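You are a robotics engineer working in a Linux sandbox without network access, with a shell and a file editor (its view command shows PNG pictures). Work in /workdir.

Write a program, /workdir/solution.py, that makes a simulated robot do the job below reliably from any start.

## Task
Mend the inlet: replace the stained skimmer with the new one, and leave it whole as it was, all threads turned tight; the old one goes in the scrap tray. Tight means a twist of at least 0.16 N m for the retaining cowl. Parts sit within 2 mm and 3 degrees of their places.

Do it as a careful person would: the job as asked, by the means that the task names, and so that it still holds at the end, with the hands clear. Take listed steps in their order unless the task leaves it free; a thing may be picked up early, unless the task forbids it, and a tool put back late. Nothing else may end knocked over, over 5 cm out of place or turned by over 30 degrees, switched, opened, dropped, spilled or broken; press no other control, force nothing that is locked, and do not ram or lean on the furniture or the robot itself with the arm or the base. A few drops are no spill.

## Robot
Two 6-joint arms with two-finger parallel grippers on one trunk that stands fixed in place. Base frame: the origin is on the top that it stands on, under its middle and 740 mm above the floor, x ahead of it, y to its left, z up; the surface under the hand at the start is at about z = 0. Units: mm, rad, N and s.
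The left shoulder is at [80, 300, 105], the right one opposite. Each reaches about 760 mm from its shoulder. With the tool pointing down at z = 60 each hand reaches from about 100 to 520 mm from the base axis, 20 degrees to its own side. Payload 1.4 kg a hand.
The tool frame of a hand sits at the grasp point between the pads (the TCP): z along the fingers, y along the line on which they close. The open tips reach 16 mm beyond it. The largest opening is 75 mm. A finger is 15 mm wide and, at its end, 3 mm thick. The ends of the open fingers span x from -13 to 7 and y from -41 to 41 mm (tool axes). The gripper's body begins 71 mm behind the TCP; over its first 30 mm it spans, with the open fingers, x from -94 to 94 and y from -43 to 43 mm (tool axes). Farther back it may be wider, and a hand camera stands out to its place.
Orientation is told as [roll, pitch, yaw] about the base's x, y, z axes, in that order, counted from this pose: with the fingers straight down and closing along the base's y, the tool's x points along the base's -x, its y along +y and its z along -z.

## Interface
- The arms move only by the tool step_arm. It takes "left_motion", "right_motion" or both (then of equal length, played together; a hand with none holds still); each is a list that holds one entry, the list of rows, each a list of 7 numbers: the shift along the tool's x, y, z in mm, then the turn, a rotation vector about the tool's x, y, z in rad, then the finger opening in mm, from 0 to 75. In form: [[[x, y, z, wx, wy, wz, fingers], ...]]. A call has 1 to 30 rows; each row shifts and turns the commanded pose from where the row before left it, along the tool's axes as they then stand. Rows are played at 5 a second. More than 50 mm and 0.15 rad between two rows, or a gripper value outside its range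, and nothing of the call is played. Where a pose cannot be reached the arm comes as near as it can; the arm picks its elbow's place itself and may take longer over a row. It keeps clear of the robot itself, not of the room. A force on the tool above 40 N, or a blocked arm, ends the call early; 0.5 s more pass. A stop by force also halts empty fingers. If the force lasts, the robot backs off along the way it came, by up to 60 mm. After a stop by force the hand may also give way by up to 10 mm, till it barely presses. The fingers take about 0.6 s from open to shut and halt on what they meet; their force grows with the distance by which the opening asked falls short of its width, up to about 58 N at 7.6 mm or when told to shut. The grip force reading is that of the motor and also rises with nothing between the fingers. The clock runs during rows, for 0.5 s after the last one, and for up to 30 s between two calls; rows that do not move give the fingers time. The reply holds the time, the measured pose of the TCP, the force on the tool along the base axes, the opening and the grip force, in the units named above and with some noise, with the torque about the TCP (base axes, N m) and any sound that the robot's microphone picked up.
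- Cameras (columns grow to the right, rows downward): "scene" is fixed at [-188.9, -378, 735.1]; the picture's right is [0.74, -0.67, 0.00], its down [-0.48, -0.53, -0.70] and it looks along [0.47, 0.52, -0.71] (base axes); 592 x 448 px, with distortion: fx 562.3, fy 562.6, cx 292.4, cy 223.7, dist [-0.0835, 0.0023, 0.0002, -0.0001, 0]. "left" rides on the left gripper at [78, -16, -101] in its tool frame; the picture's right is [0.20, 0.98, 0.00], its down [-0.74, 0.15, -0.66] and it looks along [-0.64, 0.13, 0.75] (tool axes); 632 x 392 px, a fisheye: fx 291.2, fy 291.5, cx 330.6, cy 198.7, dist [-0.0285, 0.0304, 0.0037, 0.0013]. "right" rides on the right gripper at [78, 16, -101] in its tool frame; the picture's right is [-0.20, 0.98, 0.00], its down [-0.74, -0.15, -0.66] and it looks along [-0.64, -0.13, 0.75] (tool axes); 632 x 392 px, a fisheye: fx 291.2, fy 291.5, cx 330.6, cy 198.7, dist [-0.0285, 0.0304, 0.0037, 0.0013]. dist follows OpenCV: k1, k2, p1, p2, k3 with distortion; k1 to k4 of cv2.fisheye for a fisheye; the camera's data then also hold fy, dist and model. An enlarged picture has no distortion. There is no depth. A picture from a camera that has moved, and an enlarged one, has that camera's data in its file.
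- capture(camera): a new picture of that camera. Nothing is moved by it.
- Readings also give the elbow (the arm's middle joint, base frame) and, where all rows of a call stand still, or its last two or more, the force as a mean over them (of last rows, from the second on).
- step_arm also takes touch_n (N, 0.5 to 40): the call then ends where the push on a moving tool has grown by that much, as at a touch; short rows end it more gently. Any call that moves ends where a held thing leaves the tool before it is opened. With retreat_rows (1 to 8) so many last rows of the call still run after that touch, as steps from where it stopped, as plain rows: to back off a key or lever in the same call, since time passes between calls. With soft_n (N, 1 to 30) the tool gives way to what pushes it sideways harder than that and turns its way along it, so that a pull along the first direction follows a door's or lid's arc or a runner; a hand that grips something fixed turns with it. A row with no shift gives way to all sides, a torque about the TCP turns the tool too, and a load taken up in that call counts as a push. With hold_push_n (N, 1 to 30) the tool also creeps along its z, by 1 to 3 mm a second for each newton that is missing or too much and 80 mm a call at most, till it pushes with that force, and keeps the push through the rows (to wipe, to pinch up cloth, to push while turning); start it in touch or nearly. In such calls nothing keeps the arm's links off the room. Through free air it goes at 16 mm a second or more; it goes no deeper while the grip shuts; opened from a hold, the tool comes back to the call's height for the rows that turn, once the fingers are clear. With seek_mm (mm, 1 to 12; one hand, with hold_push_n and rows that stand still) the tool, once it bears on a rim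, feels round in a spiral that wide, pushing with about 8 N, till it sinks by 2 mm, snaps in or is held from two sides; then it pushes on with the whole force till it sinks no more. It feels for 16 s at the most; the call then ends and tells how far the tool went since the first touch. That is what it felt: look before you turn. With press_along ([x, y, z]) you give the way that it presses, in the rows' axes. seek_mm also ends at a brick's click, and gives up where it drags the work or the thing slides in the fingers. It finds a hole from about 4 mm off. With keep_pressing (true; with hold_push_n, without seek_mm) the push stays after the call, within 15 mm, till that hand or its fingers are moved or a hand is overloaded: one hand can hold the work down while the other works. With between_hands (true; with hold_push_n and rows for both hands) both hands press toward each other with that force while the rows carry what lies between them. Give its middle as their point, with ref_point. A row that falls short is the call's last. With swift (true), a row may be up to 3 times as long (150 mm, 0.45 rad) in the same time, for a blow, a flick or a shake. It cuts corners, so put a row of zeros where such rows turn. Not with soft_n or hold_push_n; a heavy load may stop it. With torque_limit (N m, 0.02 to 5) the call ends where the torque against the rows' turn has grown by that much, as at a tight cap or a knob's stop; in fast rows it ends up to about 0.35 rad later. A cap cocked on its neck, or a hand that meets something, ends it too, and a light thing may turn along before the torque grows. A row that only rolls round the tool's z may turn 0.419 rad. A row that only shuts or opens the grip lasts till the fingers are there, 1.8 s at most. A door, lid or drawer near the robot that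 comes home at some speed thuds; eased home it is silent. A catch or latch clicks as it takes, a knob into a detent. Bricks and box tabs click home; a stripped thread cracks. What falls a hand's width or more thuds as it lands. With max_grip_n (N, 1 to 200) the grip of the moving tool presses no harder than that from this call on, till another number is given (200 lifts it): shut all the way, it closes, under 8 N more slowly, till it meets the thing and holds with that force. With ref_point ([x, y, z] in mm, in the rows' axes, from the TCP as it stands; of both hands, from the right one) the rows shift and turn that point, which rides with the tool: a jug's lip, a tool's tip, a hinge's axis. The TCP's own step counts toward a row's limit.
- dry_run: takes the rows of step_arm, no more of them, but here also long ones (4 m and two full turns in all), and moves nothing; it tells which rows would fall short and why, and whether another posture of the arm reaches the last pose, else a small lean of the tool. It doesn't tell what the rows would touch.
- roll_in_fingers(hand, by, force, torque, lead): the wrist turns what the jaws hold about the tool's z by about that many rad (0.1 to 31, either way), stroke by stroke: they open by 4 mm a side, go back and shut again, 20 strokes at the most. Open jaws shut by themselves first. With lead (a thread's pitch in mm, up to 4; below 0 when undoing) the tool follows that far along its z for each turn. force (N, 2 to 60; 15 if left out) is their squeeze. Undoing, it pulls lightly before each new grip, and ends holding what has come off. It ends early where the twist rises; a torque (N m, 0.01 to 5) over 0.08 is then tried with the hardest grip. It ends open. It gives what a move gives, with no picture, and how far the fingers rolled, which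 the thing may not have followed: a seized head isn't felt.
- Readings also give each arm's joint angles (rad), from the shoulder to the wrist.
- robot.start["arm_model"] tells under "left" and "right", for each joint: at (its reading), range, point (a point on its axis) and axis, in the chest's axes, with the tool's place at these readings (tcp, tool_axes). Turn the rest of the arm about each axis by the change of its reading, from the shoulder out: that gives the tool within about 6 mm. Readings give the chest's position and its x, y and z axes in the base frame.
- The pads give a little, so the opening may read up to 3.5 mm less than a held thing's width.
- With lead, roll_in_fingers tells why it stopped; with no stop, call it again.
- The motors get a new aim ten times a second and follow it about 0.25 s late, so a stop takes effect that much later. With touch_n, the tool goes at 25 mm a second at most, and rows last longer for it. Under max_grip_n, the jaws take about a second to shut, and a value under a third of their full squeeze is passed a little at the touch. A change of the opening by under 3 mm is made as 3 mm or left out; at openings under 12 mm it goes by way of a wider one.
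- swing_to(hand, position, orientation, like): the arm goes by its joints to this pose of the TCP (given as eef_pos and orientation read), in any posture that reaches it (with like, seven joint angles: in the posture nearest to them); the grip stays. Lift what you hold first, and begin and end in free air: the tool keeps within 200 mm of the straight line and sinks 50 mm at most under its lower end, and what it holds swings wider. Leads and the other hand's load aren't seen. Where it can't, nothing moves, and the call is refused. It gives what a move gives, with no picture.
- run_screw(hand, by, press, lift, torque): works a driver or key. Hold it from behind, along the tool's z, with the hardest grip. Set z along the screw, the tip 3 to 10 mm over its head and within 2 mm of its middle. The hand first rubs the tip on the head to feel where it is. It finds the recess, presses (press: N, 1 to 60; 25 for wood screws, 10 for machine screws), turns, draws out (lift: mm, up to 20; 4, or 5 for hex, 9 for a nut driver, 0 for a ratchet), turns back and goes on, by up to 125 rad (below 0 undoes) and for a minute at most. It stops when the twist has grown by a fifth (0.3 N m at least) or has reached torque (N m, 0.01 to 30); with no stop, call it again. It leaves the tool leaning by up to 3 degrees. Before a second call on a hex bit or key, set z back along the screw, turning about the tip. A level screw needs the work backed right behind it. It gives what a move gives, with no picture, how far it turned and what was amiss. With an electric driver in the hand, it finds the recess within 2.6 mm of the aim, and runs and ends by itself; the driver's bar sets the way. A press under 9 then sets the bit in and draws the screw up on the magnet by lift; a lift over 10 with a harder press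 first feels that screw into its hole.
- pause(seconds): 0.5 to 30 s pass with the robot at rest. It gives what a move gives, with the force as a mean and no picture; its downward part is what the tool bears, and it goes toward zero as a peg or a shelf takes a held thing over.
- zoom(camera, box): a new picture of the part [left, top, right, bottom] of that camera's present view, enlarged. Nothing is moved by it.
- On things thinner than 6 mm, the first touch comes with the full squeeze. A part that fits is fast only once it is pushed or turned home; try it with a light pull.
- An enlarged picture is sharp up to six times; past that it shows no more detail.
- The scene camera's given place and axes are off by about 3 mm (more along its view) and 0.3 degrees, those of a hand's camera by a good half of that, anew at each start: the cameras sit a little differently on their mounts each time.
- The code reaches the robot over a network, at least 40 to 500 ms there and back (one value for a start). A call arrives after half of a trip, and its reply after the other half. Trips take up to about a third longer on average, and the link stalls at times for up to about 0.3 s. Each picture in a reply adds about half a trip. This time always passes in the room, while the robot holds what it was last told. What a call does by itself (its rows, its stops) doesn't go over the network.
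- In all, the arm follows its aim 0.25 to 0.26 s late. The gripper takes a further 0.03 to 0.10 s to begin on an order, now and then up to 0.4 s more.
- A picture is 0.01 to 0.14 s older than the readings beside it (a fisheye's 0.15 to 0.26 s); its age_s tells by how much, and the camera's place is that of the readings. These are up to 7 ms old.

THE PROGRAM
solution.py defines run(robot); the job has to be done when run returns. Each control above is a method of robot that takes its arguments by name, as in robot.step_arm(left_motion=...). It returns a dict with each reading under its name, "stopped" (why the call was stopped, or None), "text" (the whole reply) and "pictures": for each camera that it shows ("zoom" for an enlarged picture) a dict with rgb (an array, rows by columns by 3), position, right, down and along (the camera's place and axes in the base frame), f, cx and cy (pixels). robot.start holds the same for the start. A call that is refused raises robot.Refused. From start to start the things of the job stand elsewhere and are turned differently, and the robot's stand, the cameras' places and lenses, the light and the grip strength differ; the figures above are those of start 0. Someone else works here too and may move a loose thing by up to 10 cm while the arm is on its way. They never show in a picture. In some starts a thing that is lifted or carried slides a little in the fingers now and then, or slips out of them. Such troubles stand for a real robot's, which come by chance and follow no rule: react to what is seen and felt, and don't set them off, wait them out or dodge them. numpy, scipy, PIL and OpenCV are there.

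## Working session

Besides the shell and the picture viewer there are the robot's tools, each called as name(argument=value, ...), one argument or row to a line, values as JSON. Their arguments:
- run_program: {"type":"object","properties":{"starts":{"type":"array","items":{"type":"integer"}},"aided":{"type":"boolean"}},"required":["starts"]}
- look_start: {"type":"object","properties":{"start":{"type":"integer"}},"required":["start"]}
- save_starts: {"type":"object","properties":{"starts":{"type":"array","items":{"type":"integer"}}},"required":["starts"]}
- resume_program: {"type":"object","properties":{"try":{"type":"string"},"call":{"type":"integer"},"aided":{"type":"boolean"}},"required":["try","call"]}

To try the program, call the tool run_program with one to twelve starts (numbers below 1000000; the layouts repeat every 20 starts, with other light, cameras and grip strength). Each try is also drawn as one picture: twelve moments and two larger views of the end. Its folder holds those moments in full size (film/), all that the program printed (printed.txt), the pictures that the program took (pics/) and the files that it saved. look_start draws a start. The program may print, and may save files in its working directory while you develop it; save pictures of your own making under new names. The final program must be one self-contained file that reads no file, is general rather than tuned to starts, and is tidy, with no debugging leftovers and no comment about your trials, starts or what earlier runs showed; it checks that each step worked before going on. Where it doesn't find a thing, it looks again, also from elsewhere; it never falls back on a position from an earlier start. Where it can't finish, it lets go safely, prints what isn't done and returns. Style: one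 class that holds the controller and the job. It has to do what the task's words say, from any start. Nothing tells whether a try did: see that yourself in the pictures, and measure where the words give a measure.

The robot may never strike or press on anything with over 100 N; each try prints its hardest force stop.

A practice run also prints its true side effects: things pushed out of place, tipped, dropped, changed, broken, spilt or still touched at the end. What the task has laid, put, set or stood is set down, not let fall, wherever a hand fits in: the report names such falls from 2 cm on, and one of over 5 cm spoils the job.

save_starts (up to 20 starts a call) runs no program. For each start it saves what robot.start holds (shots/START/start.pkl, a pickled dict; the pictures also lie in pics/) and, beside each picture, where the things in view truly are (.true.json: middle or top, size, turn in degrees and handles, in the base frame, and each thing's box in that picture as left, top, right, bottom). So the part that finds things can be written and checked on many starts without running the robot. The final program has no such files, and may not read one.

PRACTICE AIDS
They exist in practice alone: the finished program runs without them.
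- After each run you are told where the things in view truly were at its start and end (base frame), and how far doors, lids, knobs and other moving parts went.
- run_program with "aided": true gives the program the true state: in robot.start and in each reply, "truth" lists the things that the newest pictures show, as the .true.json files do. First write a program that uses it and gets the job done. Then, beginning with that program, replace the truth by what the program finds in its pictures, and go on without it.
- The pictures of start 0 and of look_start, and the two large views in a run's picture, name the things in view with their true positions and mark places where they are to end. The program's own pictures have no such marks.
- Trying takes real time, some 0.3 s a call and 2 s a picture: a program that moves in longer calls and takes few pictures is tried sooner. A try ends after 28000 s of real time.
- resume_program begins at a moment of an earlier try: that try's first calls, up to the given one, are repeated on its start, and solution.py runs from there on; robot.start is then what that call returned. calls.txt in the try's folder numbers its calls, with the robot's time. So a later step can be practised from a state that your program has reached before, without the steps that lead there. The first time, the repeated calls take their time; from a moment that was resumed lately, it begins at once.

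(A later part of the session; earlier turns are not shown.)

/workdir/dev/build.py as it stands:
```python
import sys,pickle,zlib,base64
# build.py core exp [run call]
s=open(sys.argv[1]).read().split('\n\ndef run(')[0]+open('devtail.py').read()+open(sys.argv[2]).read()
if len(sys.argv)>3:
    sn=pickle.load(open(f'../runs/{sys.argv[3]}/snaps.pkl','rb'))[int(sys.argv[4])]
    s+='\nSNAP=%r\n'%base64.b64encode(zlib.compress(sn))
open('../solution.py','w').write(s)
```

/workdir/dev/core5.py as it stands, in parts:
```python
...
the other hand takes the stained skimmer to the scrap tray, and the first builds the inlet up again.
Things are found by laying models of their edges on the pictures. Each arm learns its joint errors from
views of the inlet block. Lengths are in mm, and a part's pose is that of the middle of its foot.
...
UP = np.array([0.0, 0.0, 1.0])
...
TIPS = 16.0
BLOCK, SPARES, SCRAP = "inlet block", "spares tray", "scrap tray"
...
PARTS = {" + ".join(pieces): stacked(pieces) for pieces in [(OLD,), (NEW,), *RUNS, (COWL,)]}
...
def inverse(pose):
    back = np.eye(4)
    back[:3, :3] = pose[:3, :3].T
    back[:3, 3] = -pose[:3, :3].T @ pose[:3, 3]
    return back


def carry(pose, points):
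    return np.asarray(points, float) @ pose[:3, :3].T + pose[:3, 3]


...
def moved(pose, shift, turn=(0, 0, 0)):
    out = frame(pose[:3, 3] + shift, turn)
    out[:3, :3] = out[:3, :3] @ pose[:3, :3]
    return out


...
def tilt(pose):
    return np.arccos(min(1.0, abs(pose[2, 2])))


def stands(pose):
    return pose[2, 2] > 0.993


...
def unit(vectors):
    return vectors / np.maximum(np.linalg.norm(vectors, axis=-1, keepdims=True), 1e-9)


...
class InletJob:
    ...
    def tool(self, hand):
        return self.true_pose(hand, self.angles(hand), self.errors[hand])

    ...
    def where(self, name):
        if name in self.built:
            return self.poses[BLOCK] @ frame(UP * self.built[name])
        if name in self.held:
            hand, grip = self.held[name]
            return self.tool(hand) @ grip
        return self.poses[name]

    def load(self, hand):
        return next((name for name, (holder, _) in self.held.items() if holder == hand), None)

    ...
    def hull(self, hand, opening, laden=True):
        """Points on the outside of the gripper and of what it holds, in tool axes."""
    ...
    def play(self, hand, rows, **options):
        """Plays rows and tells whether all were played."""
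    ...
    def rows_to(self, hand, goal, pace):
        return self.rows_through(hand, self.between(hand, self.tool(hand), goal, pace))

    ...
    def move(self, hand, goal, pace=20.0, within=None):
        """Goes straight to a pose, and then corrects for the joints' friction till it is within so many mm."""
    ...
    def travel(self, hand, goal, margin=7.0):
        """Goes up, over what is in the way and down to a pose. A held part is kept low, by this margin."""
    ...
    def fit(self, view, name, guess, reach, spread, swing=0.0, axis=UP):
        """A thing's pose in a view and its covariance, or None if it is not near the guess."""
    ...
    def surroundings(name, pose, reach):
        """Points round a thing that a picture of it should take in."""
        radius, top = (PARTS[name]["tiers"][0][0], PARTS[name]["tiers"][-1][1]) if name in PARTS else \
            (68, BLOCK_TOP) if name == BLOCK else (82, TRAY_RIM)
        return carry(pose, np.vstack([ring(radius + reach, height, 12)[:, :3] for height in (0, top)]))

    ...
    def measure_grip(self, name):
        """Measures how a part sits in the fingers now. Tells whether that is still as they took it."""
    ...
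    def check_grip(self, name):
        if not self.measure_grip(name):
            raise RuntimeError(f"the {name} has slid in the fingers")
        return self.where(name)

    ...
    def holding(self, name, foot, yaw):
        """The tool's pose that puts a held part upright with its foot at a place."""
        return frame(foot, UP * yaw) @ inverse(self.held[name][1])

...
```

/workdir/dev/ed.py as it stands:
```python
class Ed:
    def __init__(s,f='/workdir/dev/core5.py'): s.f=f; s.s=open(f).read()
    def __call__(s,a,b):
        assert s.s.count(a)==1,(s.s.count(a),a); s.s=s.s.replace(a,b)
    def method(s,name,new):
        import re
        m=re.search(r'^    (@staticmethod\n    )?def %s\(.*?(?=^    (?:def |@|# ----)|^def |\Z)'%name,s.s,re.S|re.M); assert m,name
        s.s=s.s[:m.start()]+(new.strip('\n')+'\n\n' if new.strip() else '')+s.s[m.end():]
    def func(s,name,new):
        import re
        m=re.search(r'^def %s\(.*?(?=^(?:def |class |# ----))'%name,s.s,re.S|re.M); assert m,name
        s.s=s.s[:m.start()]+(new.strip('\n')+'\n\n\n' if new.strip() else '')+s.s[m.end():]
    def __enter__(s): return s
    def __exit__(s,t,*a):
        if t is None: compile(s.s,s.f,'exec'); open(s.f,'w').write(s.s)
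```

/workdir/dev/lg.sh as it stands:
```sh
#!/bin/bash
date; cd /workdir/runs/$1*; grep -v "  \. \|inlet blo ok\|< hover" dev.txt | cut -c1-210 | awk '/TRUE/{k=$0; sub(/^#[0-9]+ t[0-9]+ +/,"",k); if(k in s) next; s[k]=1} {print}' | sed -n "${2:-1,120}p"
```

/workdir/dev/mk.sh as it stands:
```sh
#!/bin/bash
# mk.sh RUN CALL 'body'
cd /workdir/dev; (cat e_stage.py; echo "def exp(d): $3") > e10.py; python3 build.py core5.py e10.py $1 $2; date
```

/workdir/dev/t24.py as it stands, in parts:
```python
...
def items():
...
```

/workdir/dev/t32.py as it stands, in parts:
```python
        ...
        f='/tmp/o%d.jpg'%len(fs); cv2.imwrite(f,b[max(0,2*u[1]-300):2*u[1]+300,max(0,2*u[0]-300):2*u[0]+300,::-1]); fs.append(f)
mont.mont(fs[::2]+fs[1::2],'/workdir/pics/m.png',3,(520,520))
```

```bash
cd /workdir/dev; grep -n "has slid" ../runs/033_start82/dev.txt | head -3; awk '/> raise_off/{u=1} u' ../runs/033_start82/dev.txt | cut -c1-200 | head -75
```

```text
150:#98 t202 !! raise_off RuntimeError('the retaining cowl has slid in the fingers')
151:#98 t202 !! unscrew_cowl RuntimeError('the retaining cowl has slid in the fingers')
#92 t193 > raise_off retaining cowl
#93 t196   . 5 rows touch_n=12.2 l [290.7  -6.2  72.5] [-0.4 -0.3 45. ] F [-0.3, 0.8, -0.8] -0.01 w 52.7 50.3 q1.19
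#94 t198   . 3 rows touch_n=12.2 l [289.7  -6.1  71.2] [ 0.3 -0.4 44.9] F [-1.4, 1.2, -1.3] 0.01 w 52.7 50.8 q1.20
#95 t198   fit retaining ok 0.96/85 [290.  -5.  49.] d [ 0.1  0.1 -0. ] tilt 0.4 yaw 44.9
#96 t201   . 7 rows touch_n=12.2 l [291.3  -6.3  92.1] [-0.5 -0.1 45.3] F [0.5, -0.8, 0.9] -0.03 w 52.7 50.5 q1.26
#97 t202   . 2 rows touch_n=12.2 l [289.8  -6.7  94.1] [-0.  -0.4 45. ] F [0.1, 0.5, -1.8] 0.0 w 52.7 51.2 q1.28
#98 t202   fit retaining FAIL 0.14/13 [290.   -4.2  65.7] d [-0.2  1.5 -6.2] tilt 3.1 yaw 45.0
#98 t202   fit retaining FAIL 0.31/22 [291.9  -7.5  63.3] d [ 1.7 -1.8 -8.7] tilt 27.5 yaw 46.4
#98 t202 !! raise_off RuntimeError('the retaining cowl has slid in the fingers')
#98 t202 !! unscrew_cowl RuntimeError('the retaining cowl has slid in the fingers')
#98 t202 > recover
#98 t202 > unload retaining cowl
#99 t210   . 16 rows touch_n=12.2 l [289.6  -5.  150.5] [-1.  -0.5 44.8] F [-1.4, 0.6, -2.4] 0.01 w 52.7 51.0 q1.49
#100 t210 > free_place retaining cowl
#100 t210 < free_place [152.5   64.17   0.  ]
#101 t217   . 20 rows  l [152.2  61.5  52.7] [-0.2  0.  34.9] F [0.0, 0.0, 1.8] 0.01 w 52.7 51.2 q1.02
#102 t218   . 16 rows touch_n=5 l [152.7  61.7  52.6] [-0.2  0.  34.9] F [-1.3, -0.1, -0.9] 0.05 w 52.7 50.9 q1.02
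#103 t219   . 16 rows touch_n=5 l [152.5  61.7  52.6] [-0.2  0.  34.9] F [-0.3, 0.5, -0.9] -0.03 w 52.7 50.8 q1.02
#104 t221   . 6 rows hold_pus=5 l [151.9  61.6  52.4] [-0.4 -0.1 34.7] F [-0.1, 0.6, 4.1] 0.01 w 52.7 51.1 q1.01
#104 t221 > lose retaining cowl
#105 t223   . 4 rows max_grip=200 l [152.3  61.7  52.6] [-0.4 -0.1 34.9] F [-1.2, -0.2, -0.1] -0.01 w 69.7 0.2 q1.01
#106 t226   . 8 rows touch_n=12.2 l [152.5  61.7 101.6] [ 0.   0.  34.8] F [0.5, 0.4, 0.0] 0.01 w 69.7 0.1 q1.22
#106 t226 > seek
#106 t226 > hover left [152.45  62.33  30.2 ] 0.0
#107 t228   . 6 rows  l [164.8  62.5 135.2] [-0.3 -0.1  3.9] F [-0.1, 1.5, 0.2] -0.02 w 74.8 0.1 q1.35
#107 t228 < hover True
#108 t228   fit inlet blo ok 1.00/86 [292.5  -5.2   0.9] d [1.9 1.  1.5] tilt 0.2 yaw 1.3
#109 t228   scan retaining 0.95 [[154.0, 62.0, 0.0], [327.0, 110.0, 0.0], [116.0, 18.0, 0.0], [218.0, -115.0, 0.0]]
#109 t228   suspects retaining cowl [[152.0, 62.0, 34.0], [170.0, 54.0, 34.0]]
#111 t228   clues retaining cowl []
#111 t228 > hover left [152.45  62.33  30.2 ] -1.3
#112 t247   . 12 rows  l [164.7  62.7 135. ] [ -0.2   0.2 -75.9] F [0.3, -0.3, 1.0] 0.0 w 74.8 0.0 q1.36
#112 t247 < hover True
#113 t247   fit inlet blo ok 1.00/86 [291.6  -6.3   2.2] d [-1.  -1.1  1.3] tilt 0.4 yaw 1.1
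#114 t247   scan retaining 0.89 [[152.0, 62.0, 0.0], [-28.0, -19.0, 0.0], [53.0, -8.0, 0.0], [160.0, 10.0, 0.0]]
#114 t247   suspects retaining cowl [[152.0, 64.0, 34.0], [164.0, 41.0, 34.0], [144.0, 84.0, 34.0]]
#116 t247   fit retaining ok 0.64/72 [153.1  62.7   2.2] d [-0.8  1.4  1.1] tilt 0.4 yaw -0.0
#116 t247   FOUND retaining reta [153.0, 63.0, 31.0] t0 az0 loose
#116 t247   clues retaining cowl []
#116 t247 > check_inlet
#116 t247 > hover left [291.56  -6.32   2.23] 0.0
#117 t259   . 14 rows  l [292.1  -7.3 135.5] [-0.1 -0.3 16.8] F [0.0, 0.0, 0.1] 0.01 w 74.8 0.1 q1.50
#117 t259 < hover True
#118 t259   fit inlet blo ok 1.00/104 [291.8  -5.1  -1.3] d [ 0.3  1.2 -3.6] tilt 0.2 yaw 1.3
#119 t259   fit stack of  FAIL 0.06/11 [295.7  -6.4  53.6] d [ 3.9 -1.3  1.9] tilt 0.9 yaw 1.3
#119 t259   fit stack of  FAIL 0.07/15 [284.1  -2.4  54.6] d [-7.8  2.7  2.9] tilt 10.6 yaw 1.7
#119 t259 > hover left [291.83  -5.08  -1.34] -1.3
#120 t267   . 20 rows  l [291.2  -4.4 134.7] [   0.2   -0.3 -122.5] F [0.6, -0.5, 1.3] 0.0 w 74.8 0.1 q1.49
#120 t267 < hover True
#121 t267   fit inlet blo ok 1.00/105 [290.7  -6.6   0.5] d [-1.1 -1.5  1.9] tilt 0.0 yaw 1.0
#122 t267   fit stack of  FAIL 0.08/15 [293.1  -2.3  53.3] d [ 2.3  4.3 -0.3] tilt 5.3 yaw 1.0
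#122 t267   fit stack of  FAIL 0.05/9 [281.   -3.6  49.7] d [-9.8  3.  -3.8] tilt 3.0 yaw 1.0
#122 t267 > lose spacer ring + sampling cone + insulator ring + gas cone
#122 t267 < check_inlet False
#122 t267 > seek
#122 t267 > hover left [290.75  -6.57  53.52] 0.0
#123 t275   . 20 rows  l [290.8  -6.3 134.6] [ 0.2 -0.2 17.1] F [-0.5, 0.1, -1.1] -0.02 w 74.8 0.1 q1.50
#123 t275 < hover True
#124 t275   fit inlet blo ok 0.98/126 [291.5  -5.2  -0.8] d [ 0.7  1.4 -1.3] tilt 0.2 yaw 1.4
#125 t275   scan stack of  0.33 []
#126 t275   fit stack of  FAIL 0.08/15 [295.2  -6.4  53.7] d [ 3.7 -1.2  1.4] tilt 0.8 yaw 1.4
#126 t275   scan sp+sa+in  0.51 [[481.0, -162.0, 0.0], [444.0, 131.0, 0.0], [150.0, 93.0, 0.0], [288.0, 117.0, 0.0]]
#127 t275   fit sp+sa+in  FAIL 0.14/28 [ 474.4 -164.     6.2] d [-6.8 -2.3  6.2] tilt 0.2 yaw -0.0
#128 t275   fit sp+sa+in  FAIL 0.12/25 [442.4 131.7   2. ] d [-1.9  0.7  2. ] tilt 1.2 yaw 0.0
#129 t275   fit sp+sa+in  FAIL 0.10/19 [146.7  83.4   1.9] d [-3.3 -9.2  1.9] tilt 0.5 yaw 0.0
#130 t275   fit sp+sa+in  FAIL 0.09/18 [283.9 115.    4.5] d [-3.7 -1.7  4.5] tilt 1.2 yaw -0.0
#131 t275   fit sp+sa+in  FAIL 0.16/30 [283.4  -9.7  53.9] d [-8.1 -4.5  1.7] tilt 1.5 yaw 1.4
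#131 t275   scan sp+sa     0.45 [[459.0, 142.0, 0.0], [304.0, -203.0, 4.0], [286.0, 125.0, 0.0], [148.0, 89.0, 0.0]]
#132 t275   fit sp+sa     FAIL 0.29/58 [456.7 145.5  -0.2] d [-2.1  3.3 -0.2] tilt 1.7 yaw -0.0
#133 t275   fit sp+sa     FAIL 0.10/20 [ 306.  -207.8   -0.5] d [ 2.5 -4.4 -4.5] tilt 0.9 yaw -0.0
#134 t275   fit sp+sa     FAIL 0.14/28 [288.5 126.5   7.3] d [2.6 1.9 3.3] tilt 1.8 yaw -0.0
#135 t275   fit sp+sa     FAIL 0.25/48 [139.   84.1   3.4] d [-9.3 -5.3  3.4] tilt 0.5 yaw 0.0
#136 t275   fit sp+sa     FAIL 0.18/34 [284.4  -9.   49.2] d [-7.1 -3.8 -3. ] tilt 1.4 yaw 1.4
#136 t275   scan sa+in+ga  0.37 []
#137 t275   fit sa+in+ga  FAIL 0.07/12 [294.4   5.7  49.7] d [ 2.9 10.9 -2.5] tilt 0.7 yaw 1.4
```

View /workdir/runs/033_start82/film.png

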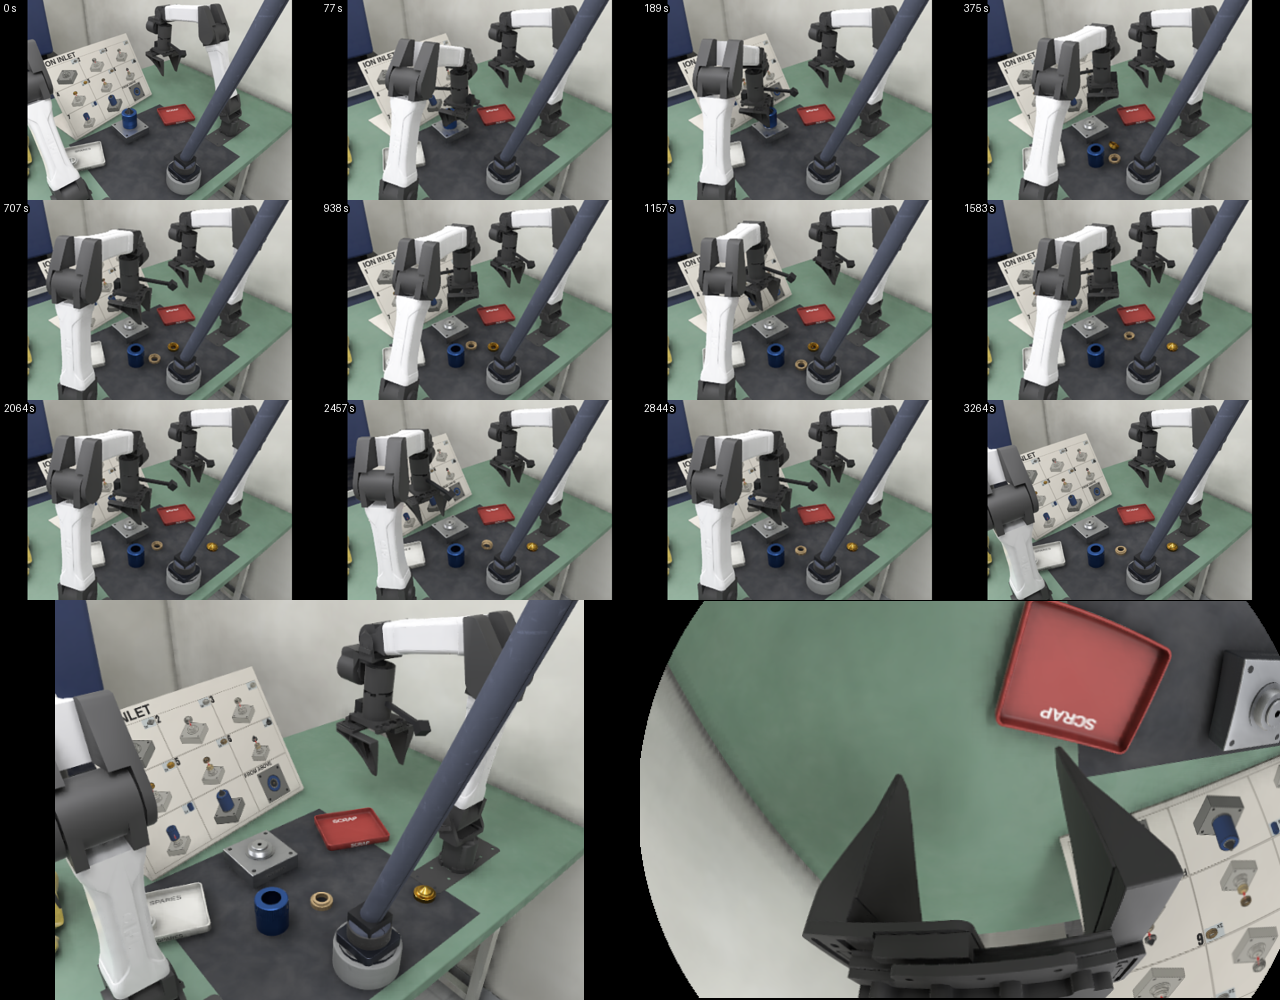

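```bash
cd /workdir/dev; cat > t41.py <<'E'
import pickle,sys,cv2,numpy as np
st,log=pickle.load(open('../runs/%s/log.pkl'%sys.argv[1],'rb'))
ims=[]
for n in map(int,sys.argv[2:]):
    name,k,r=log[n-1]
    for c,p in r['pictures'].items():
        im=cv2.imdecode(p['rgb'],1)[...,::-1].copy(); s=500/max(im.shape[:2]); im=cv2.resize(im,None,fx=s,fy=s)
        o=np.zeros((500,500,3),np.uint8); o[:im.shape[0],:im.shape[1]]=im; cv2.putText(o,str(n),(5,20),0,0.7,(0,255,255),2); ims.append(o)
while len(ims)%3: ims.append(ims[0]*0)
cv2.imwrite('/workdir/pics/m.png',np.vstack([np.hstack(ims[i:i+3]) for i in range(0,len(ims),3)]))
E
python3 t41.py 033_start82 95 98 100 109 118 121; ls ../runs/033_start82/film
```

```text
00_0s.png
01_77s.png
02_189s.png
03_375s.png
04_707s.png
05_938s.png
06_1157s.png
07_1583s.png
08_2064s.png
09_2457s.png
10_2844s.png
11_3264s.png
```

View /workdir/pics/m.png

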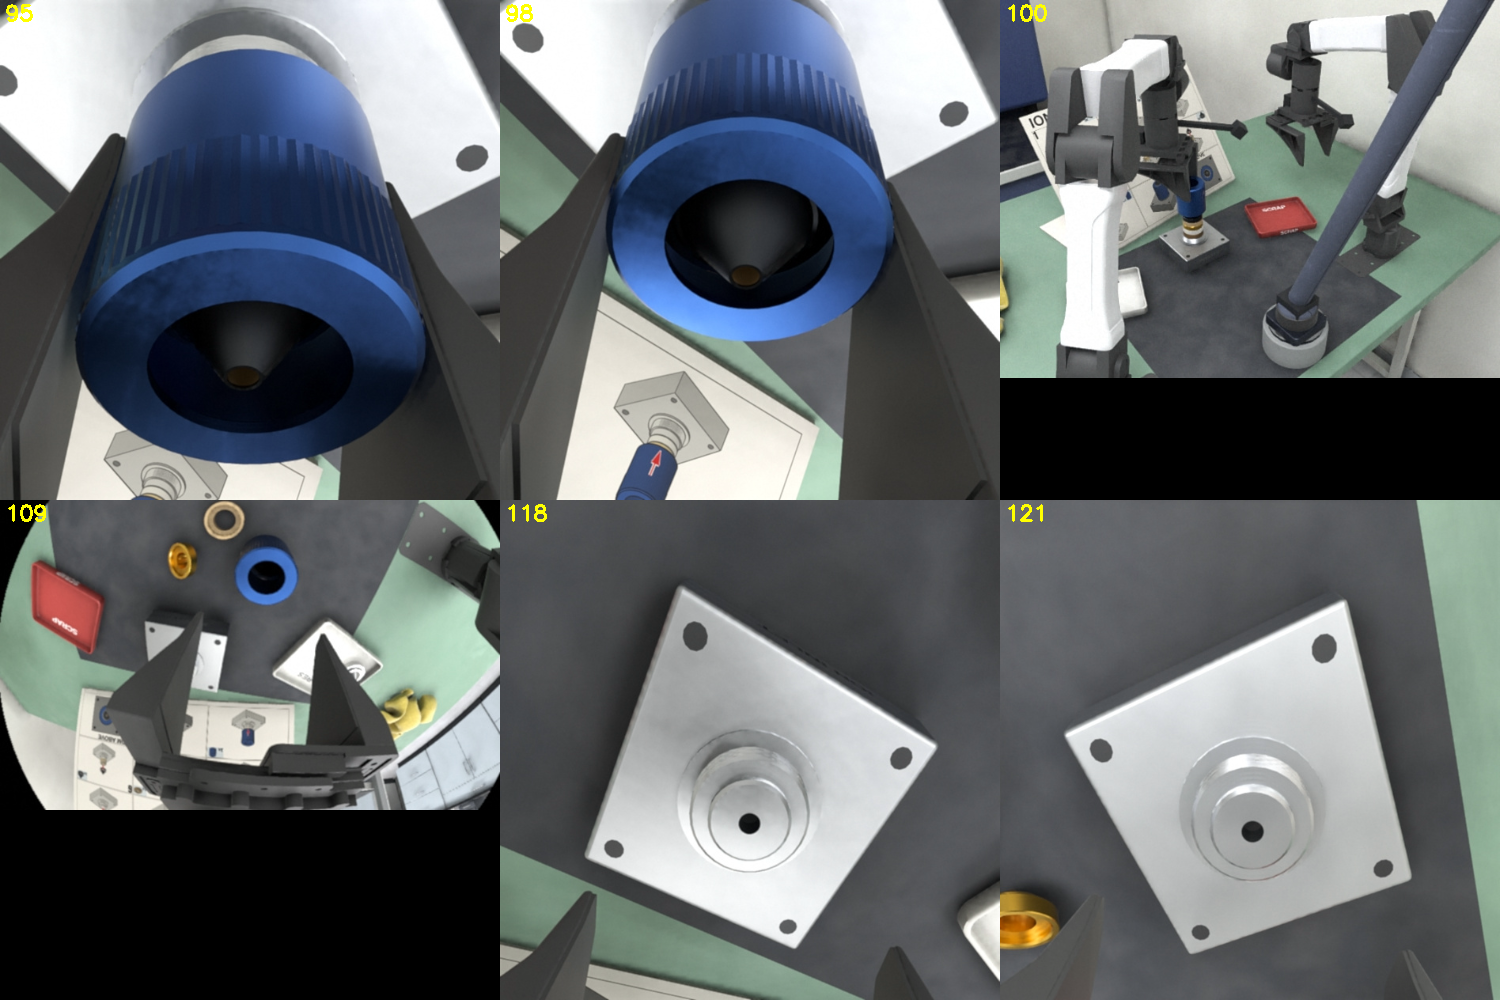

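```bash
cd /workdir/dev; cat slides.py; for n in 019 020 028 033; do python3 slides.py $n 2>&1 | cut -c1-170 | head -14; done
```

```text
import sys,re,glob,numpy as np
# in-hand shifts and slack grips
for d in sorted(glob.glob('/workdir/runs/%s_*'%sys.argv[1]),key=lambda s:int(s.split('start')[-1])):
    L=open(d+'/dev.txt').read().split('\n'); gf=0; w=75; out=[]; shut=False; first=False
    for l in L:
        g=re.search(r' w (\S+) (\S+) q',l)
        if g:
            w,gf=float(g[1]),float(g[2])
            if 'max_grip' in l and '6 rows' in l: shut=True; w0,g0=w,gf; first=True
            elif 'max_grip' in l: shut=False
            elif shut and (abs(w-w0)>0.5 or gf<0.8*g0): out.append('grip %s w %.1f->%.1f f %.0f->%.0f'%(l.split()[0],w0,w,g0,gf)); w0,g0=w,gf
        g=re.search(r'fit (ret|sta|new).{6} ok (\S+)/\d+ \[.*?\] d \[(.*?)\] tilt (\S+)',l)
        if g and shut:
            v=np.array(g[3].split(),float)
            if np.linalg.norm(v)>(2.6 if first or g[1]=='ret' else 1.2) or float(g[4])>1.8: out.append('%s %s d%s t%s'%(l.split()[0],g[1],v.tolist(),g[4]))
            first=False
    print(d.split('/')[-1],'; '.join(out)[:420])
019_start22 #70 ret d[0.3, 1.7, 5.6] t0.3; grip #72 w 52.5->53.6 f 51->0; #73 ret d[-0.5, -1.1, -10.3] t3.2; grip #74 w 53.6->52.5 f 0->51
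019_start23 #73 ret d[0.5, -1.3, 4.8] t0.2; #85 ret d[0.0, -0.2, -2.8] t0.6
019_start24 #73 ret d[0.8, -0.2, 4.4] t0.7
019_start27 #73 ret d[-0.2, 0.9, 4.1] t0.2
019_start28 #71 ret d[0.2, 0.7, 5.3] t0.5
019_start29 #70 ret d[0.1, 0.1, 3.4] t0.5; grip #333 w 53.0->52.4 f 51->49
019_start30 #75 ret d[0.5, 0.4, 5.3] t0.8
019_start31 #73 ret d[-0.1, 0.8, 3.6] t0.4
019_start32 #71 ret d[-0.1, 0.8, 4.8] t1.0; grip #134 w 37.1->0.0 f 51->32; grip #135 w 0.0->54.2 f 32->0; #138 sta d[1.9, 0.9, -0.2] t0.2
019_start34 #102 ret d[-0.2, 1.0, 4.1] t0.3; grip #347 w 53.2->52.6 f 26->32
019_start35 #71 ret d[0.1, 1.5, 5.3] t0.5
019_start36 #72 ret d[0.3, -0.1, 5.3] t0.3
020_start22 #82 ret d[0.7, 0.8, 5.0] t0.4; #243 ret d[0.2, 0.3, -2.9] t1.2
020_start31 #84 ret d[-0.6, 1.5, 4.8] t0.3
020_start34 #88 ret d[0.8, 1.3, 4.9] t0.1
020_start40 #83 ret d[0.6, 0.1, 4.9] t0.5; grip #343 w 53.0->52.4 f 58->55
020_start41 #85 ret d[0.8, -0.1, 4.8] t0.4
020_start42 #87 ret d[-1.9, -0.3, 6.2] t0.9
020_start45 #84 ret d[0.7, 0.9, 4.1] t0.4; #250 ret d[-0.2, 0.1, -4.3] t0.6
020_start46 #85 ret d[-0.5, 0.2, 5.3] t0.6; #153 sta d[1.5, 0.1, 0.1] t2.6; grip #215 w 37.2->36.2 f 52->52
020_start53 #84 ret d[0.4, 0.5, 3.6] t0.5; grip #141 w 37.0->0.0 f 60->46; grip #142 w 0.0->54.1 f 46->0; grip #144 w 54.1->54.1 f 0->0; grip #146 w 54.1->75.0 f 0->0; #1
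020_start57 #83 ret d[0.6, 0.2, 4.2] t0.4; grip #246 w 53.0->0.0 f 57->44; grip #247 w 0.0->69.9 f 44->0; #249 ret d[-12.4, 0.9, 0.0] t0.4
020_start58 #91 ret d[0.0, 0.5, 6.3] t0.1; #276 ret d[-0.0, 0.3, -2.6] t0.8
020_start59 grip #38 w 53.0->52.4 f 58->55; #81 ret d[-0.1, 0.6, 4.2] t0.3
028_start60 #86 ret d[-0.5, 1.4, 3.7] t0.4
028_start61 #86 ret d[-0.1, 0.7, 4.5] t0.3
028_start62 #87 ret d[0.4, 0.4, 4.9] t0.4; #176 new d[-0.0, -0.1, -1.8] t2.7
028_start63 #90 ret d[0.4, 0.5, 5.0] t0.7
028_start64 #92 ret d[0.2, 0.4, 3.8] t0.7; grip #182 w 36.8->0.0 f 60->46; grip #183 w 0.0->74.8 f 46->0; grip #192 w 74.8->74.8 f 0->0; grip #193 w 74.8->48.0 f 0->0; gr
028_start65 #90 ret d[-0.4, 1.6, 4.2] t0.2
028_start66 #85 ret d[0.9, -0.0, 3.9] t0.5
028_start67 #89 ret d[0.5, 1.1, 3.3] t0.5; #90 ret d[1.5, 2.1, -0.5] t0.5; grip #98 w 52.5->0.0 f 53->33; grip #99 w 0.0->74.9 f 33->0; grip #104 w 74.9->70.0 f 0->0; gri
028_start68 #86 ret d[0.1, 0.8, 3.9] t0.5
028_start69 #87 ret d[0.6, -0.0, 3.9] t0.6
028_start70 #94 ret d[0.7, 0.9, 4.4] t0.3
028_start71 #90 ret d[0.1, 0.9, 5.2] t0.5
033_start72 #92 ret d[1.0, 0.5, 4.0] t0.5
033_start73 #91 ret d[0.8, 0.2, 3.0] t0.5; grip #297 w 53.3->52.5 f 29->27
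033_start74 #95 ret d[0.3, 0.3, 3.1] t0.4; grip #351 w 53.0->52.4 f 54->51
033_start75 #93 ret d[-0.3, 1.1, 4.8] t0.3
033_start76 #92 ret d[0.2, 1.5, 3.8] t0.5
033_start77 #94 ret d[0.4, 0.5, 4.0] t0.7
033_start78 #94 ret d[0.5, 1.1, 3.9] t0.8
033_start79 #90 ret d[0.8, 0.8, 4.2] t0.2; grip #365 w 53.1->52.5 f 58->56
033_start80 #92 ret d[-0.1, 1.6, 3.7] t0.5; #155 sta d[0.5, 0.0, -0.0] t2.0
033_start81 #93 ret d[0.1, 1.0, 4.1] t0.2
033_start82 #91 ret d[-0.2, 0.9, 3.1] t0.5; grip #505 w 0.0->75.1 f 36->0; grip #635 w 75.1->54.0 f 0->0
033_start83 #94 ret d[-0.1, 1.0, 3.2] t0.4
```

```bash
cd /workdir/dev; cat > p5.py <<'E'
from ed import Ed
with Ed() as rep:
    rep('grasp=22.0, opening=70.0, play=12.0)','grasp=22.0, opening=70.0, play=12.0, margin=20.0)')
    rep('''    Grasp is the height of the TCP over its foot, play how far it may slide from there, and opening that of the fingers round it.
''','''    Grasp is the height of the TCP over its foot, play how far it may slide from there, opening that of the fingers round it,
    and margin how high it is carried over things.
''')
    rep('''    return dict({"grasp": 17.5, "play": 4.5, "opening": 54.0}, **dict(lowest, pieces=pieces, edges=edges, solid=cv2.erode(solid, np.ones((5, 5))) > 0,
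                                                       tiers=[(radius, height + rise) for radius, height in top["tiers"]]))
''','''    tiers = [(radius, height + rise) for radius, height in top["tiers"]]
    usual = dict(grasp=17.5, play=4.5, opening=54.0, margin=7.0)
    return dict(usual | lowest, pieces=pieces, edges=edges, tiers=tiers, solid=cv2.erode(solid, np.ones((5, 5))) > 0)
''')
    rep('''    def travel(self, hand, goal, margin=7.0):
        """Goes up, over what is in the way and down to a pose. A held part is kept low, by this margin."""
        margin, pace, floor = (margin, 10.0, 0.0) if self.load(hand) else (10.0, 20.0, 90.0)
''','''    def travel(self, hand, goal, margin=None):
        """Goes up, over what is in the way and down to a pose. A held part is kept low."""
        name = self.load(hand)
        margin, pace, floor = (margin or PARTS[name]["margin"], 10.0, 0.0) if name else (10.0, 20.0, 90.0)
''')
    rep.method('measure_grip','''    def measure_grip(self, name):
        """Measures how a part sits in the fingers now, and tells whether that is still as they took it.

        One that cannot be made out is taken to hang from the fingertips.
        """
        (hand, grip), part, start = self.held[name], PARTS[name], self.where(name)
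        slack = max(0.0, part["tiers"][0][1] + TIPS - grip[2, 3] - 4)
        for drop, reach, swing in [(0.0, 4.0, 0.06)] + [(drop, 14.0, 0.45) for drop in np.arange(0, slack + 1, 11.0)]:
            guess = moved(start, -drop * UP)
            view = self.view(hand, self.surroundings(name, guess, reach + 4))
            pose, _ = self.fit(view, name, guess, reach, [2, 2, 2, 0.01, 0.05, 1e-4], swing, axis=(0, 1, 0))
            if pose is not None:
                grip = inverse(self.tool(hand)) @ pose
                self.held[name] = (hand, grip)
                return np.abs(grip[:3, 3] - UP * part["grasp"]).max() < part["play"] and tilt(grip) < 0.09
        self.held[name] = (hand, moved(grip, slack * UP))
        raise RuntimeError(f"the {name} is not to be made out in the fingers")
''')
    rep('self.holding(name, foot, yaw), 7.0) -','self.holding(name, foot, yaw), PARTS[name]["margin"]) -')
    rep('''for level in (height, top + 7)], name)[0]''','''for level in (height, over)], name)[0]''')
    rep('''        if yaw is None:
            axis = self.poses[BLOCK][:3, 3]
''','''        over = top + PARTS[name]["margin"]
        if yaw is None:
            axis = self.poses[BLOCK][:3, 3]
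''')
    rep('axis + UP * (top + 7), yaw))','axis + UP * over, yaw))')
    rep('''        self.travel(hand, moved(tool, 30 * UP), 20.0)
        for _ in range(2):
            self.play(hand, self.rows_to(hand, moved(tool, -UP), 2.0), touch_n=5.0)
''','''        self.travel(hand, moved(tool, 30 * UP), 20.0)
        lowest = moved(tool, -UP * carry(tool, self.hull(hand, self.state[hand + "_width"], laden=False))[:, 2].min())
        for _ in range(2):
            self.play(hand, self.rows_to(hand, lowest, 2.0), touch_n=5.0)
''')
E
python3 p5.py; cd ../runs; for r in 020_* 028_* 033_*; do awk -v r=$r '/> set_down/{u=1;next} u&&/fit /{print r,$4,$5,$6,$7; u=0}' $r/dev.txt; done | grep -c FAIL; cd ../dev;  ./mk.sh 033_start82 97 '
    try: d.check_grip(COWL)
    except RuntimeError as e: print(e)
    finish(d,[d.remove_cowl,d.remove_stack])'
```

```text
0
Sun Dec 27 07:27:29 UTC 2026
```

resume_program(
  try="033_start82",
  call=97,
)

```text
start 82: the program ran to its end; ended at 292 s after 47 calls; force stops 0; side effects: none; picture: runs/034_start82/film.png
truly, at the start (base frame, mm): new skimmer middle [275.0, 227.0, 15.0], turned -120.0 degrees; gas cone middle [290.0, -10.0, 95.0], turned -90.0 degrees; retaining cowl middle [290.0, -10.0, 64.0], turned -90.0 degrees; scrap tray top [260.0, -213.0, 4.0], turned -113.0 degrees; yellow duster middle [408.0, 396.0, 17.0], its own corners [[301.0, 466.0, 1.0], [304.0, 364.0, 1.0], [497.0, 387.0, 1.0], [448.0, 505.0, 1.0]], 33% lying open; scrap tray middle [260.0, -213.0, 8.0], turned -113.0 degrees; spares tray middle [274.0, 188.0, 8.0], turned -111.0 degrees; ion inlet leaflet middle [507.0, -18.0, 133.0], turned -79.0 degrees; inlet block middle [290.0, -10.0, 24.0], turned -90.0 degrees
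truly, at the end (base frame, mm): new skimmer middle [275.0, 227.0, 15.0], turned -120.0 degrees; white spacer ring middle [179.0, -38.0, 7.0], turned -111.0 degrees; sampling cone middle [179.0, -38.0, 20.0], turned -111.0 degrees; beige insulator ring middle [179.0, -38.0, 25.0], turned -111.0 degrees; gas cone middle [179.0, -38.0, 42.0], turned -111.0 degrees; retaining cowl middle [165.0, 55.0, 29.0], turned 1.0 degrees; stained skimmer middle [290.0, -10.0, 55.0], turned -90.0 degrees; scrap tray top [260.0, -213.0, 4.0], turned -113.0 degrees; scrap tray middle [260.0, -213.0, 8.0], turned -113.0 degrees; spares tray middle [274.0, 188.0, 8.0], turned -111.0 degrees; yellow duster middle [408.0, 396.0, 17.0], its own corners [[301.0, 466.0, 1.0], [304.0, 364.0, 1.0], [497.0, 387.0, 1.0], [448.0, 505.0, 1.0]], 33% lying open; inlet block middle [290.0, -10.0, 24.0], turned -90.0 degrees; ion inlet leaflet middle [507.0, -18.0, 133.0], turned -79.0 degrees
the retaining cowl has slid in the fingers
```

```bash
cd /workdir/dev; cut -c1-200 ../runs/034_start82/dev.txt | head -50
```

```text
#98 t202   fit retaining FAIL 0.16/15 [292.4  -6.2  65.4] d [ 2.2 -0.5 -6.5] tilt 2.4 yaw 45.0
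#99 t202   fit retaining FAIL 0.33/30 [287.7 -10.8  60.3] d [ -2.5  -5.1 -11.6] tilt 5.6 yaw 45.1
#100 t202   fit retaining ok 0.98/99 [290.1  -5.5  42.3] d [ -0.2   0.2 -18.6] tilt 0.5 yaw 45.0
#100 t202 > recover
#100 t202 > unload retaining cowl
#101 t216   . 23 rows touch_n=12.2 l [289.9  -4.3 177.6] [-5.6 -0.  45. ] F [-1.0, -0.7, -1.0] -0.02 w 52.7 50.7 q1.49
#102 t216 > free_place retaining cowl
#102 t216 < free_place [165.86  57.36   0.  ]
#103 t219   . 2 rows touch_n=12.2 l [289.9  -4.4 183.1] [-6.2 -0.1 45.1] F [0.9, 0.2, -1.6] 0.0 w 52.7 50.6 q1.49
#104 t224   . 18 rows  l [165.3  55.4 100.1] [-0.3 -0.3 36.7] F [0.9, -0.4, -0.3] -0.01 w 52.7 51.4 q1.21
#105 t226   . 5 rows touch_n=12.2 l [165.7  56.3  81.7] [ 0.2 -0.2 36.6] F [-0.3, 0.2, -0.8] 0.0 w 52.7 51.0 q1.14
#106 t230   . 30 rows touch_n=5 l [165.   56.   52.4] [ 0.1 -0.1 36.5] F [0.2, 0.1, 0.1] -0.01 w 52.7 51.1 q1.02
#107 t231   . 19 rows touch_n=5 l [164.7  55.8  52.4] [ 0.1  0.  36.5] F [0.8, 0.1, 1.9] 0.02 w 52.7 50.8 q1.02
#108 t233   . 6 rows hold_pus=5 l [164.9  55.7  52.2] [ 0.2 -0.1 36.5] F [0.1, 0.3, 3.1] 0.0 w 52.7 51.0 q1.02
#108 t233 > lose retaining cowl
#109 t235   . 4 rows max_grip=200 l [164.9  55.5  50.5] [-0.1 -0.1 36.5] F [1.2, -0.4, 1.3] -0.05 w 69.7 0.0 q1.01
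#110 t238   . 8 rows touch_n=12.2 l [165.6  55.4 100.5] [-0.2 -0.1 36.5] F [-0.3, -0.1, -1.2] -0.01 w 69.7 0.0 q1.21
#110 t238 > seek
#110 t238 > hover left [165.02  56.86   0.38] 0.0
#111 t240   . 6 rows  l [165.9  55.9 134.7] [-0.4 -0.   4. ] F [-0.6, 1.7, -1.0] -0.04 w 74.8 0.1 q1.35
#111 t240 < hover True
#112 t240   fit inlet blo ok 1.00/86 [291.2  -6.5   1. ] d [ 0.6 -0.3  1.6] tilt 0.2 yaw 1.0
#113 t240   scan retaining 0.95 [[165.0, 57.0, 0.0], [327.0, 106.0, 0.0], [66.0, 236.0, 0.0], [207.0, 26.0, 0.0]]
#113 t240   suspects retaining cowl [[163.0, 56.0, 34.0], [186.0, 60.0, 34.0]]
#115 t240   fit retaining ok 0.85/96 [166.2  56.8   0.4] d [-0.6 -0.   1.1] tilt 0.3 yaw -0.0
#115 t240   FOUND retaining reta [166.0, 57.0, 29.0] t0 az0 loose
#115 t240   clues retaining cowl []
#115 t240 > check_inlet
#115 t240 > hover left [291.22  -6.53   0.98] 0.0
#116 t249   . 9 rows  l [289.7  -6.3 135.3] [-0.2  0.  16.6] F [-0.5, 1.6, 0.3] -0.01 w 74.8 0.0 q1.49
#116 t249 < hover True
#117 t249   fit inlet blo ok 1.00/103 [291.6  -5.5  -1.2] d [ 0.3  1.  -2.2] tilt 0.2 yaw 1.2
#118 t249   fit stack of  ok 0.77/150 [291.9  -5.4  51.5] d [ 0.3  0.1 -0.3] tilt 0.7 yaw 1.2
#118 t249 < check_inlet True
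#118 t249 > remove_stack
#118 t249 > straddle left spacer ring + sampling cone + insulator ring + gas cone
#119 t252   . 3 rows  l [291.6  -6.  134.1] [ 0.6  0.  31.2] F [0.5, -1.0, 0.9] 0.0 w 53.7 0.0 q1.48
#120 t252   fit inlet blo ok 1.00/99 [291.8  -5.1  -0.9] d [0.2 0.4 0.3] tilt 0.1 yaw 1.3
#121 t256   . 8 rows touch_n=12.2 l [291.3  -4.1  83.4] [-0.1 -0.2 31.8] F [1.1, -1.0, 0.1] -0.01 w 53.7 0.0 q1.26
#122 t257   . 2 rows touch_n=12.2 l [292.5  -6.2  83.4] [-0.2 -0.2 31.2] F [-1.1, 0.7, 0.3] 0.01 w 53.7 0.0 q1.26
#123 t258   . 2 rows touch_n=12.2 l [291.5  -4.5  81.8] [ 0.1 -0.1 31.2] F [1.6, -0.9, 1.4] 0.01 w 53.7 0.0 q1.26
#124 t258   fit inlet blo ok 0.95/86 [290.9  -5.8  -1.1] d [-0.9 -0.7 -0.1] tilt 0.2 yaw 1.2
#125 t260   . 3 rows touch_n=12.2 l [290.6  -6.1  70.9] [-0.  -0.2 31.1] F [0.2, -0.3, -0.4] -0.02 w 53.7 0.1 q1.21
#126 t261   . 2 rows touch_n=12.2 l [290.7  -5.6  69.4] [ 0.   0.3 31.2] F [0.8, -0.6, 0.3] 0.0 w 53.7 0.0 q1.21
#127 t261   fit inlet blo ok 0.97/85 [290.5  -5.9  -0.9] d [-0.4 -0.   0.2] tilt 0.3 yaw 1.2
#128 t264   . 6 rows max_grip=200 l [291.1  -6.6  69.3] [-0.1  0.2 31.1] F [0.3, -0.6, 2.5] -0.02 w 37.3 50.9 q1.21
#128 t264 > raise_off spacer ring + sampling cone + insulator ring + gas cone
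#129 t265   . 5 rows touch_n=12.2 l [290.9  -6.6  72.4] [ 0.   0.3 31.1] F [1.0, -0.7, -1.9] -0.02 w 37.3 51.2 q1.22
#130 t266   . 3 rows touch_n=12.2 l [291.6  -6.4  74.7] [ 0.   0.2 31.2] F [-0.6, 0.1, -2.9] -0.04 w 37.3 50.7 q1.23
#131 t266   fit stack of  ok 0.80/139 [291.3  -6.2  56.7] d [ 0.4 -0.6 -0.8] tilt 0.9 yaw 31.2
```

```bash
cd /workdir/dev; cat > p5.py <<'E'
from ed import Ed
with Ed() as rep:
    rep('''        for _ in range(4):
            axis = self.poses[BLOCK][:3, 3]
            self.travel(hand, self.holding(name, axis + UP * over, yaw))
''','''        for _ in range(4):
            axis = self.poses[BLOCK][:3, 3]
            beside = unit((self.where(name)[:3, 3] - axis) * [1, 1, 0]) * (PARTS[name]["tiers"][0][0] + 33)
            self.travel(hand, self.holding(name, axis + UP * over + beside, yaw))
            self.check_grip(name)
            self.travel(hand, self.holding(name, axis + UP * over, yaw))
''')
    rep('''self.holding(name, foot + 12 * UP, yaw))
        self.measure_grip(name)''','''self.holding(name, foot + (PARTS[name]["margin"] + 5) * UP, yaw))
        self.measure_grip(name)''')
    rep('''        hand, grip = self.held[name]
        tool = self.tool(hand)
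        self.move(hand, moved(tool, UP * max(10.0''','''        if stands(self.where(name)):
            with suppress(RuntimeError):
                self.measure_grip(name)
        hand, grip = self.held[name]
        tool = self.tool(hand)
        self.move(hand, moved(tool, UP * max(10.0''')
E
python3 p5.py; ./lg.sh 033_start82 '1,2000' | grep "FOUND\|take_up\|> unload\|< free_place\|!!\|> recover" | cut -c1-150 | head -70
```

```text
#98 t202 !! raise_off RuntimeError('the retaining cowl has slid in the fingers')
#98 t202 !! unscrew_cowl RuntimeError('the retaining cowl has slid in the fingers')
#98 t202 > recover
#98 t202 > unload retaining cowl
#100 t210 < free_place [152.5   64.17   0.  ]
#116 t247   FOUND retaining reta [153.0, 63.0, 31.0] t0 az0 loose
#225 t411   FOUND insulator insu [121.0, 12.0, 7.0] t179 az-15 loose
#247 t490   FOUND sampling  samp [169.0, -21.0, 13.0] t149 az89 loose
#256 t490 > take_up sampling cone left [169. -18.  23.] yaw -91 slant -17
#261 t537 > unload sampling cone
#263 t540 < free_place [145.98 -72.94   0.  ]
#352 t742 > take_up insulator ring right [123.   5.  18.] yaw 105 slant -43
#358 t797 > unload insulator ring
#360 t802 < free_place [176.66 -21.57   0.  ]
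#462 t1000   FOUND insulator insu [178.0, -17.0, 7.0] t179 az109 loose
#496 t1087 > take_up insulator ring right [177. -25.  18.] yaw 79 slant -43
#502 t1131 !! SLIP RuntimeError('the insulator ring slipped out of the fingers')
#502 t1131 !! recover RuntimeError('the insulator ring slipped out of the fingers')
#502 t1131 > recover
#600 t1289   FOUND insulator insu [87.0, 12.0, 7.0] t180 az-87 loose
#633 t1376 > take_up insulator ring right [94.  9. 18.] yaw -27 slant 43
#639 t1426 > unload insulator ring
#641 t1428 < free_place [ 171.82 -113.13    0.  ]
#820 t1767   FOUND insulator insu [179.0, -100.0, 7.0] t179 az-98 loose
#834 t1767 > take_up insulator ring right [ 178. -104.   19.] yaw 82 slant -26
#840 t1856 > unload insulator ring
#842 t1858 < free_place [167.13 -41.07   0.  ]
#982 t2127   FOUND insulator insu [165.0, -33.0, 7.0] t179 az-65 loose
#994 t2127   FOUND sampling  samp [43.0, -183.0, 9.0] t0 az0 loose
#994 t2127 > take_up insulator ring right [164. -41.  18.] yaw 85 slant -43
#1000 t2209 > unload insulator ring
#1002 t2211 < free_place [137.34 -50.48   0.  ]
#1157 t2652   FOUND insulator insu [137.0, -53.0, 19.0] t90 az132 loose
#1167 t2652 > take_up insulator ring right [137. -53.  30.] yaw 132 slant 0
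#1173 t2699 > unload insulator ring
#1175 t2701 < free_place [133.47 -26.2    0.  ]
#1218 t2776   FOUND insulator insu [140.0, -31.0, 6.0] t0 az0 loose
#1383 t3238 !! recover LookupError('the spacer ring and the gas cone cannot be got at')
```

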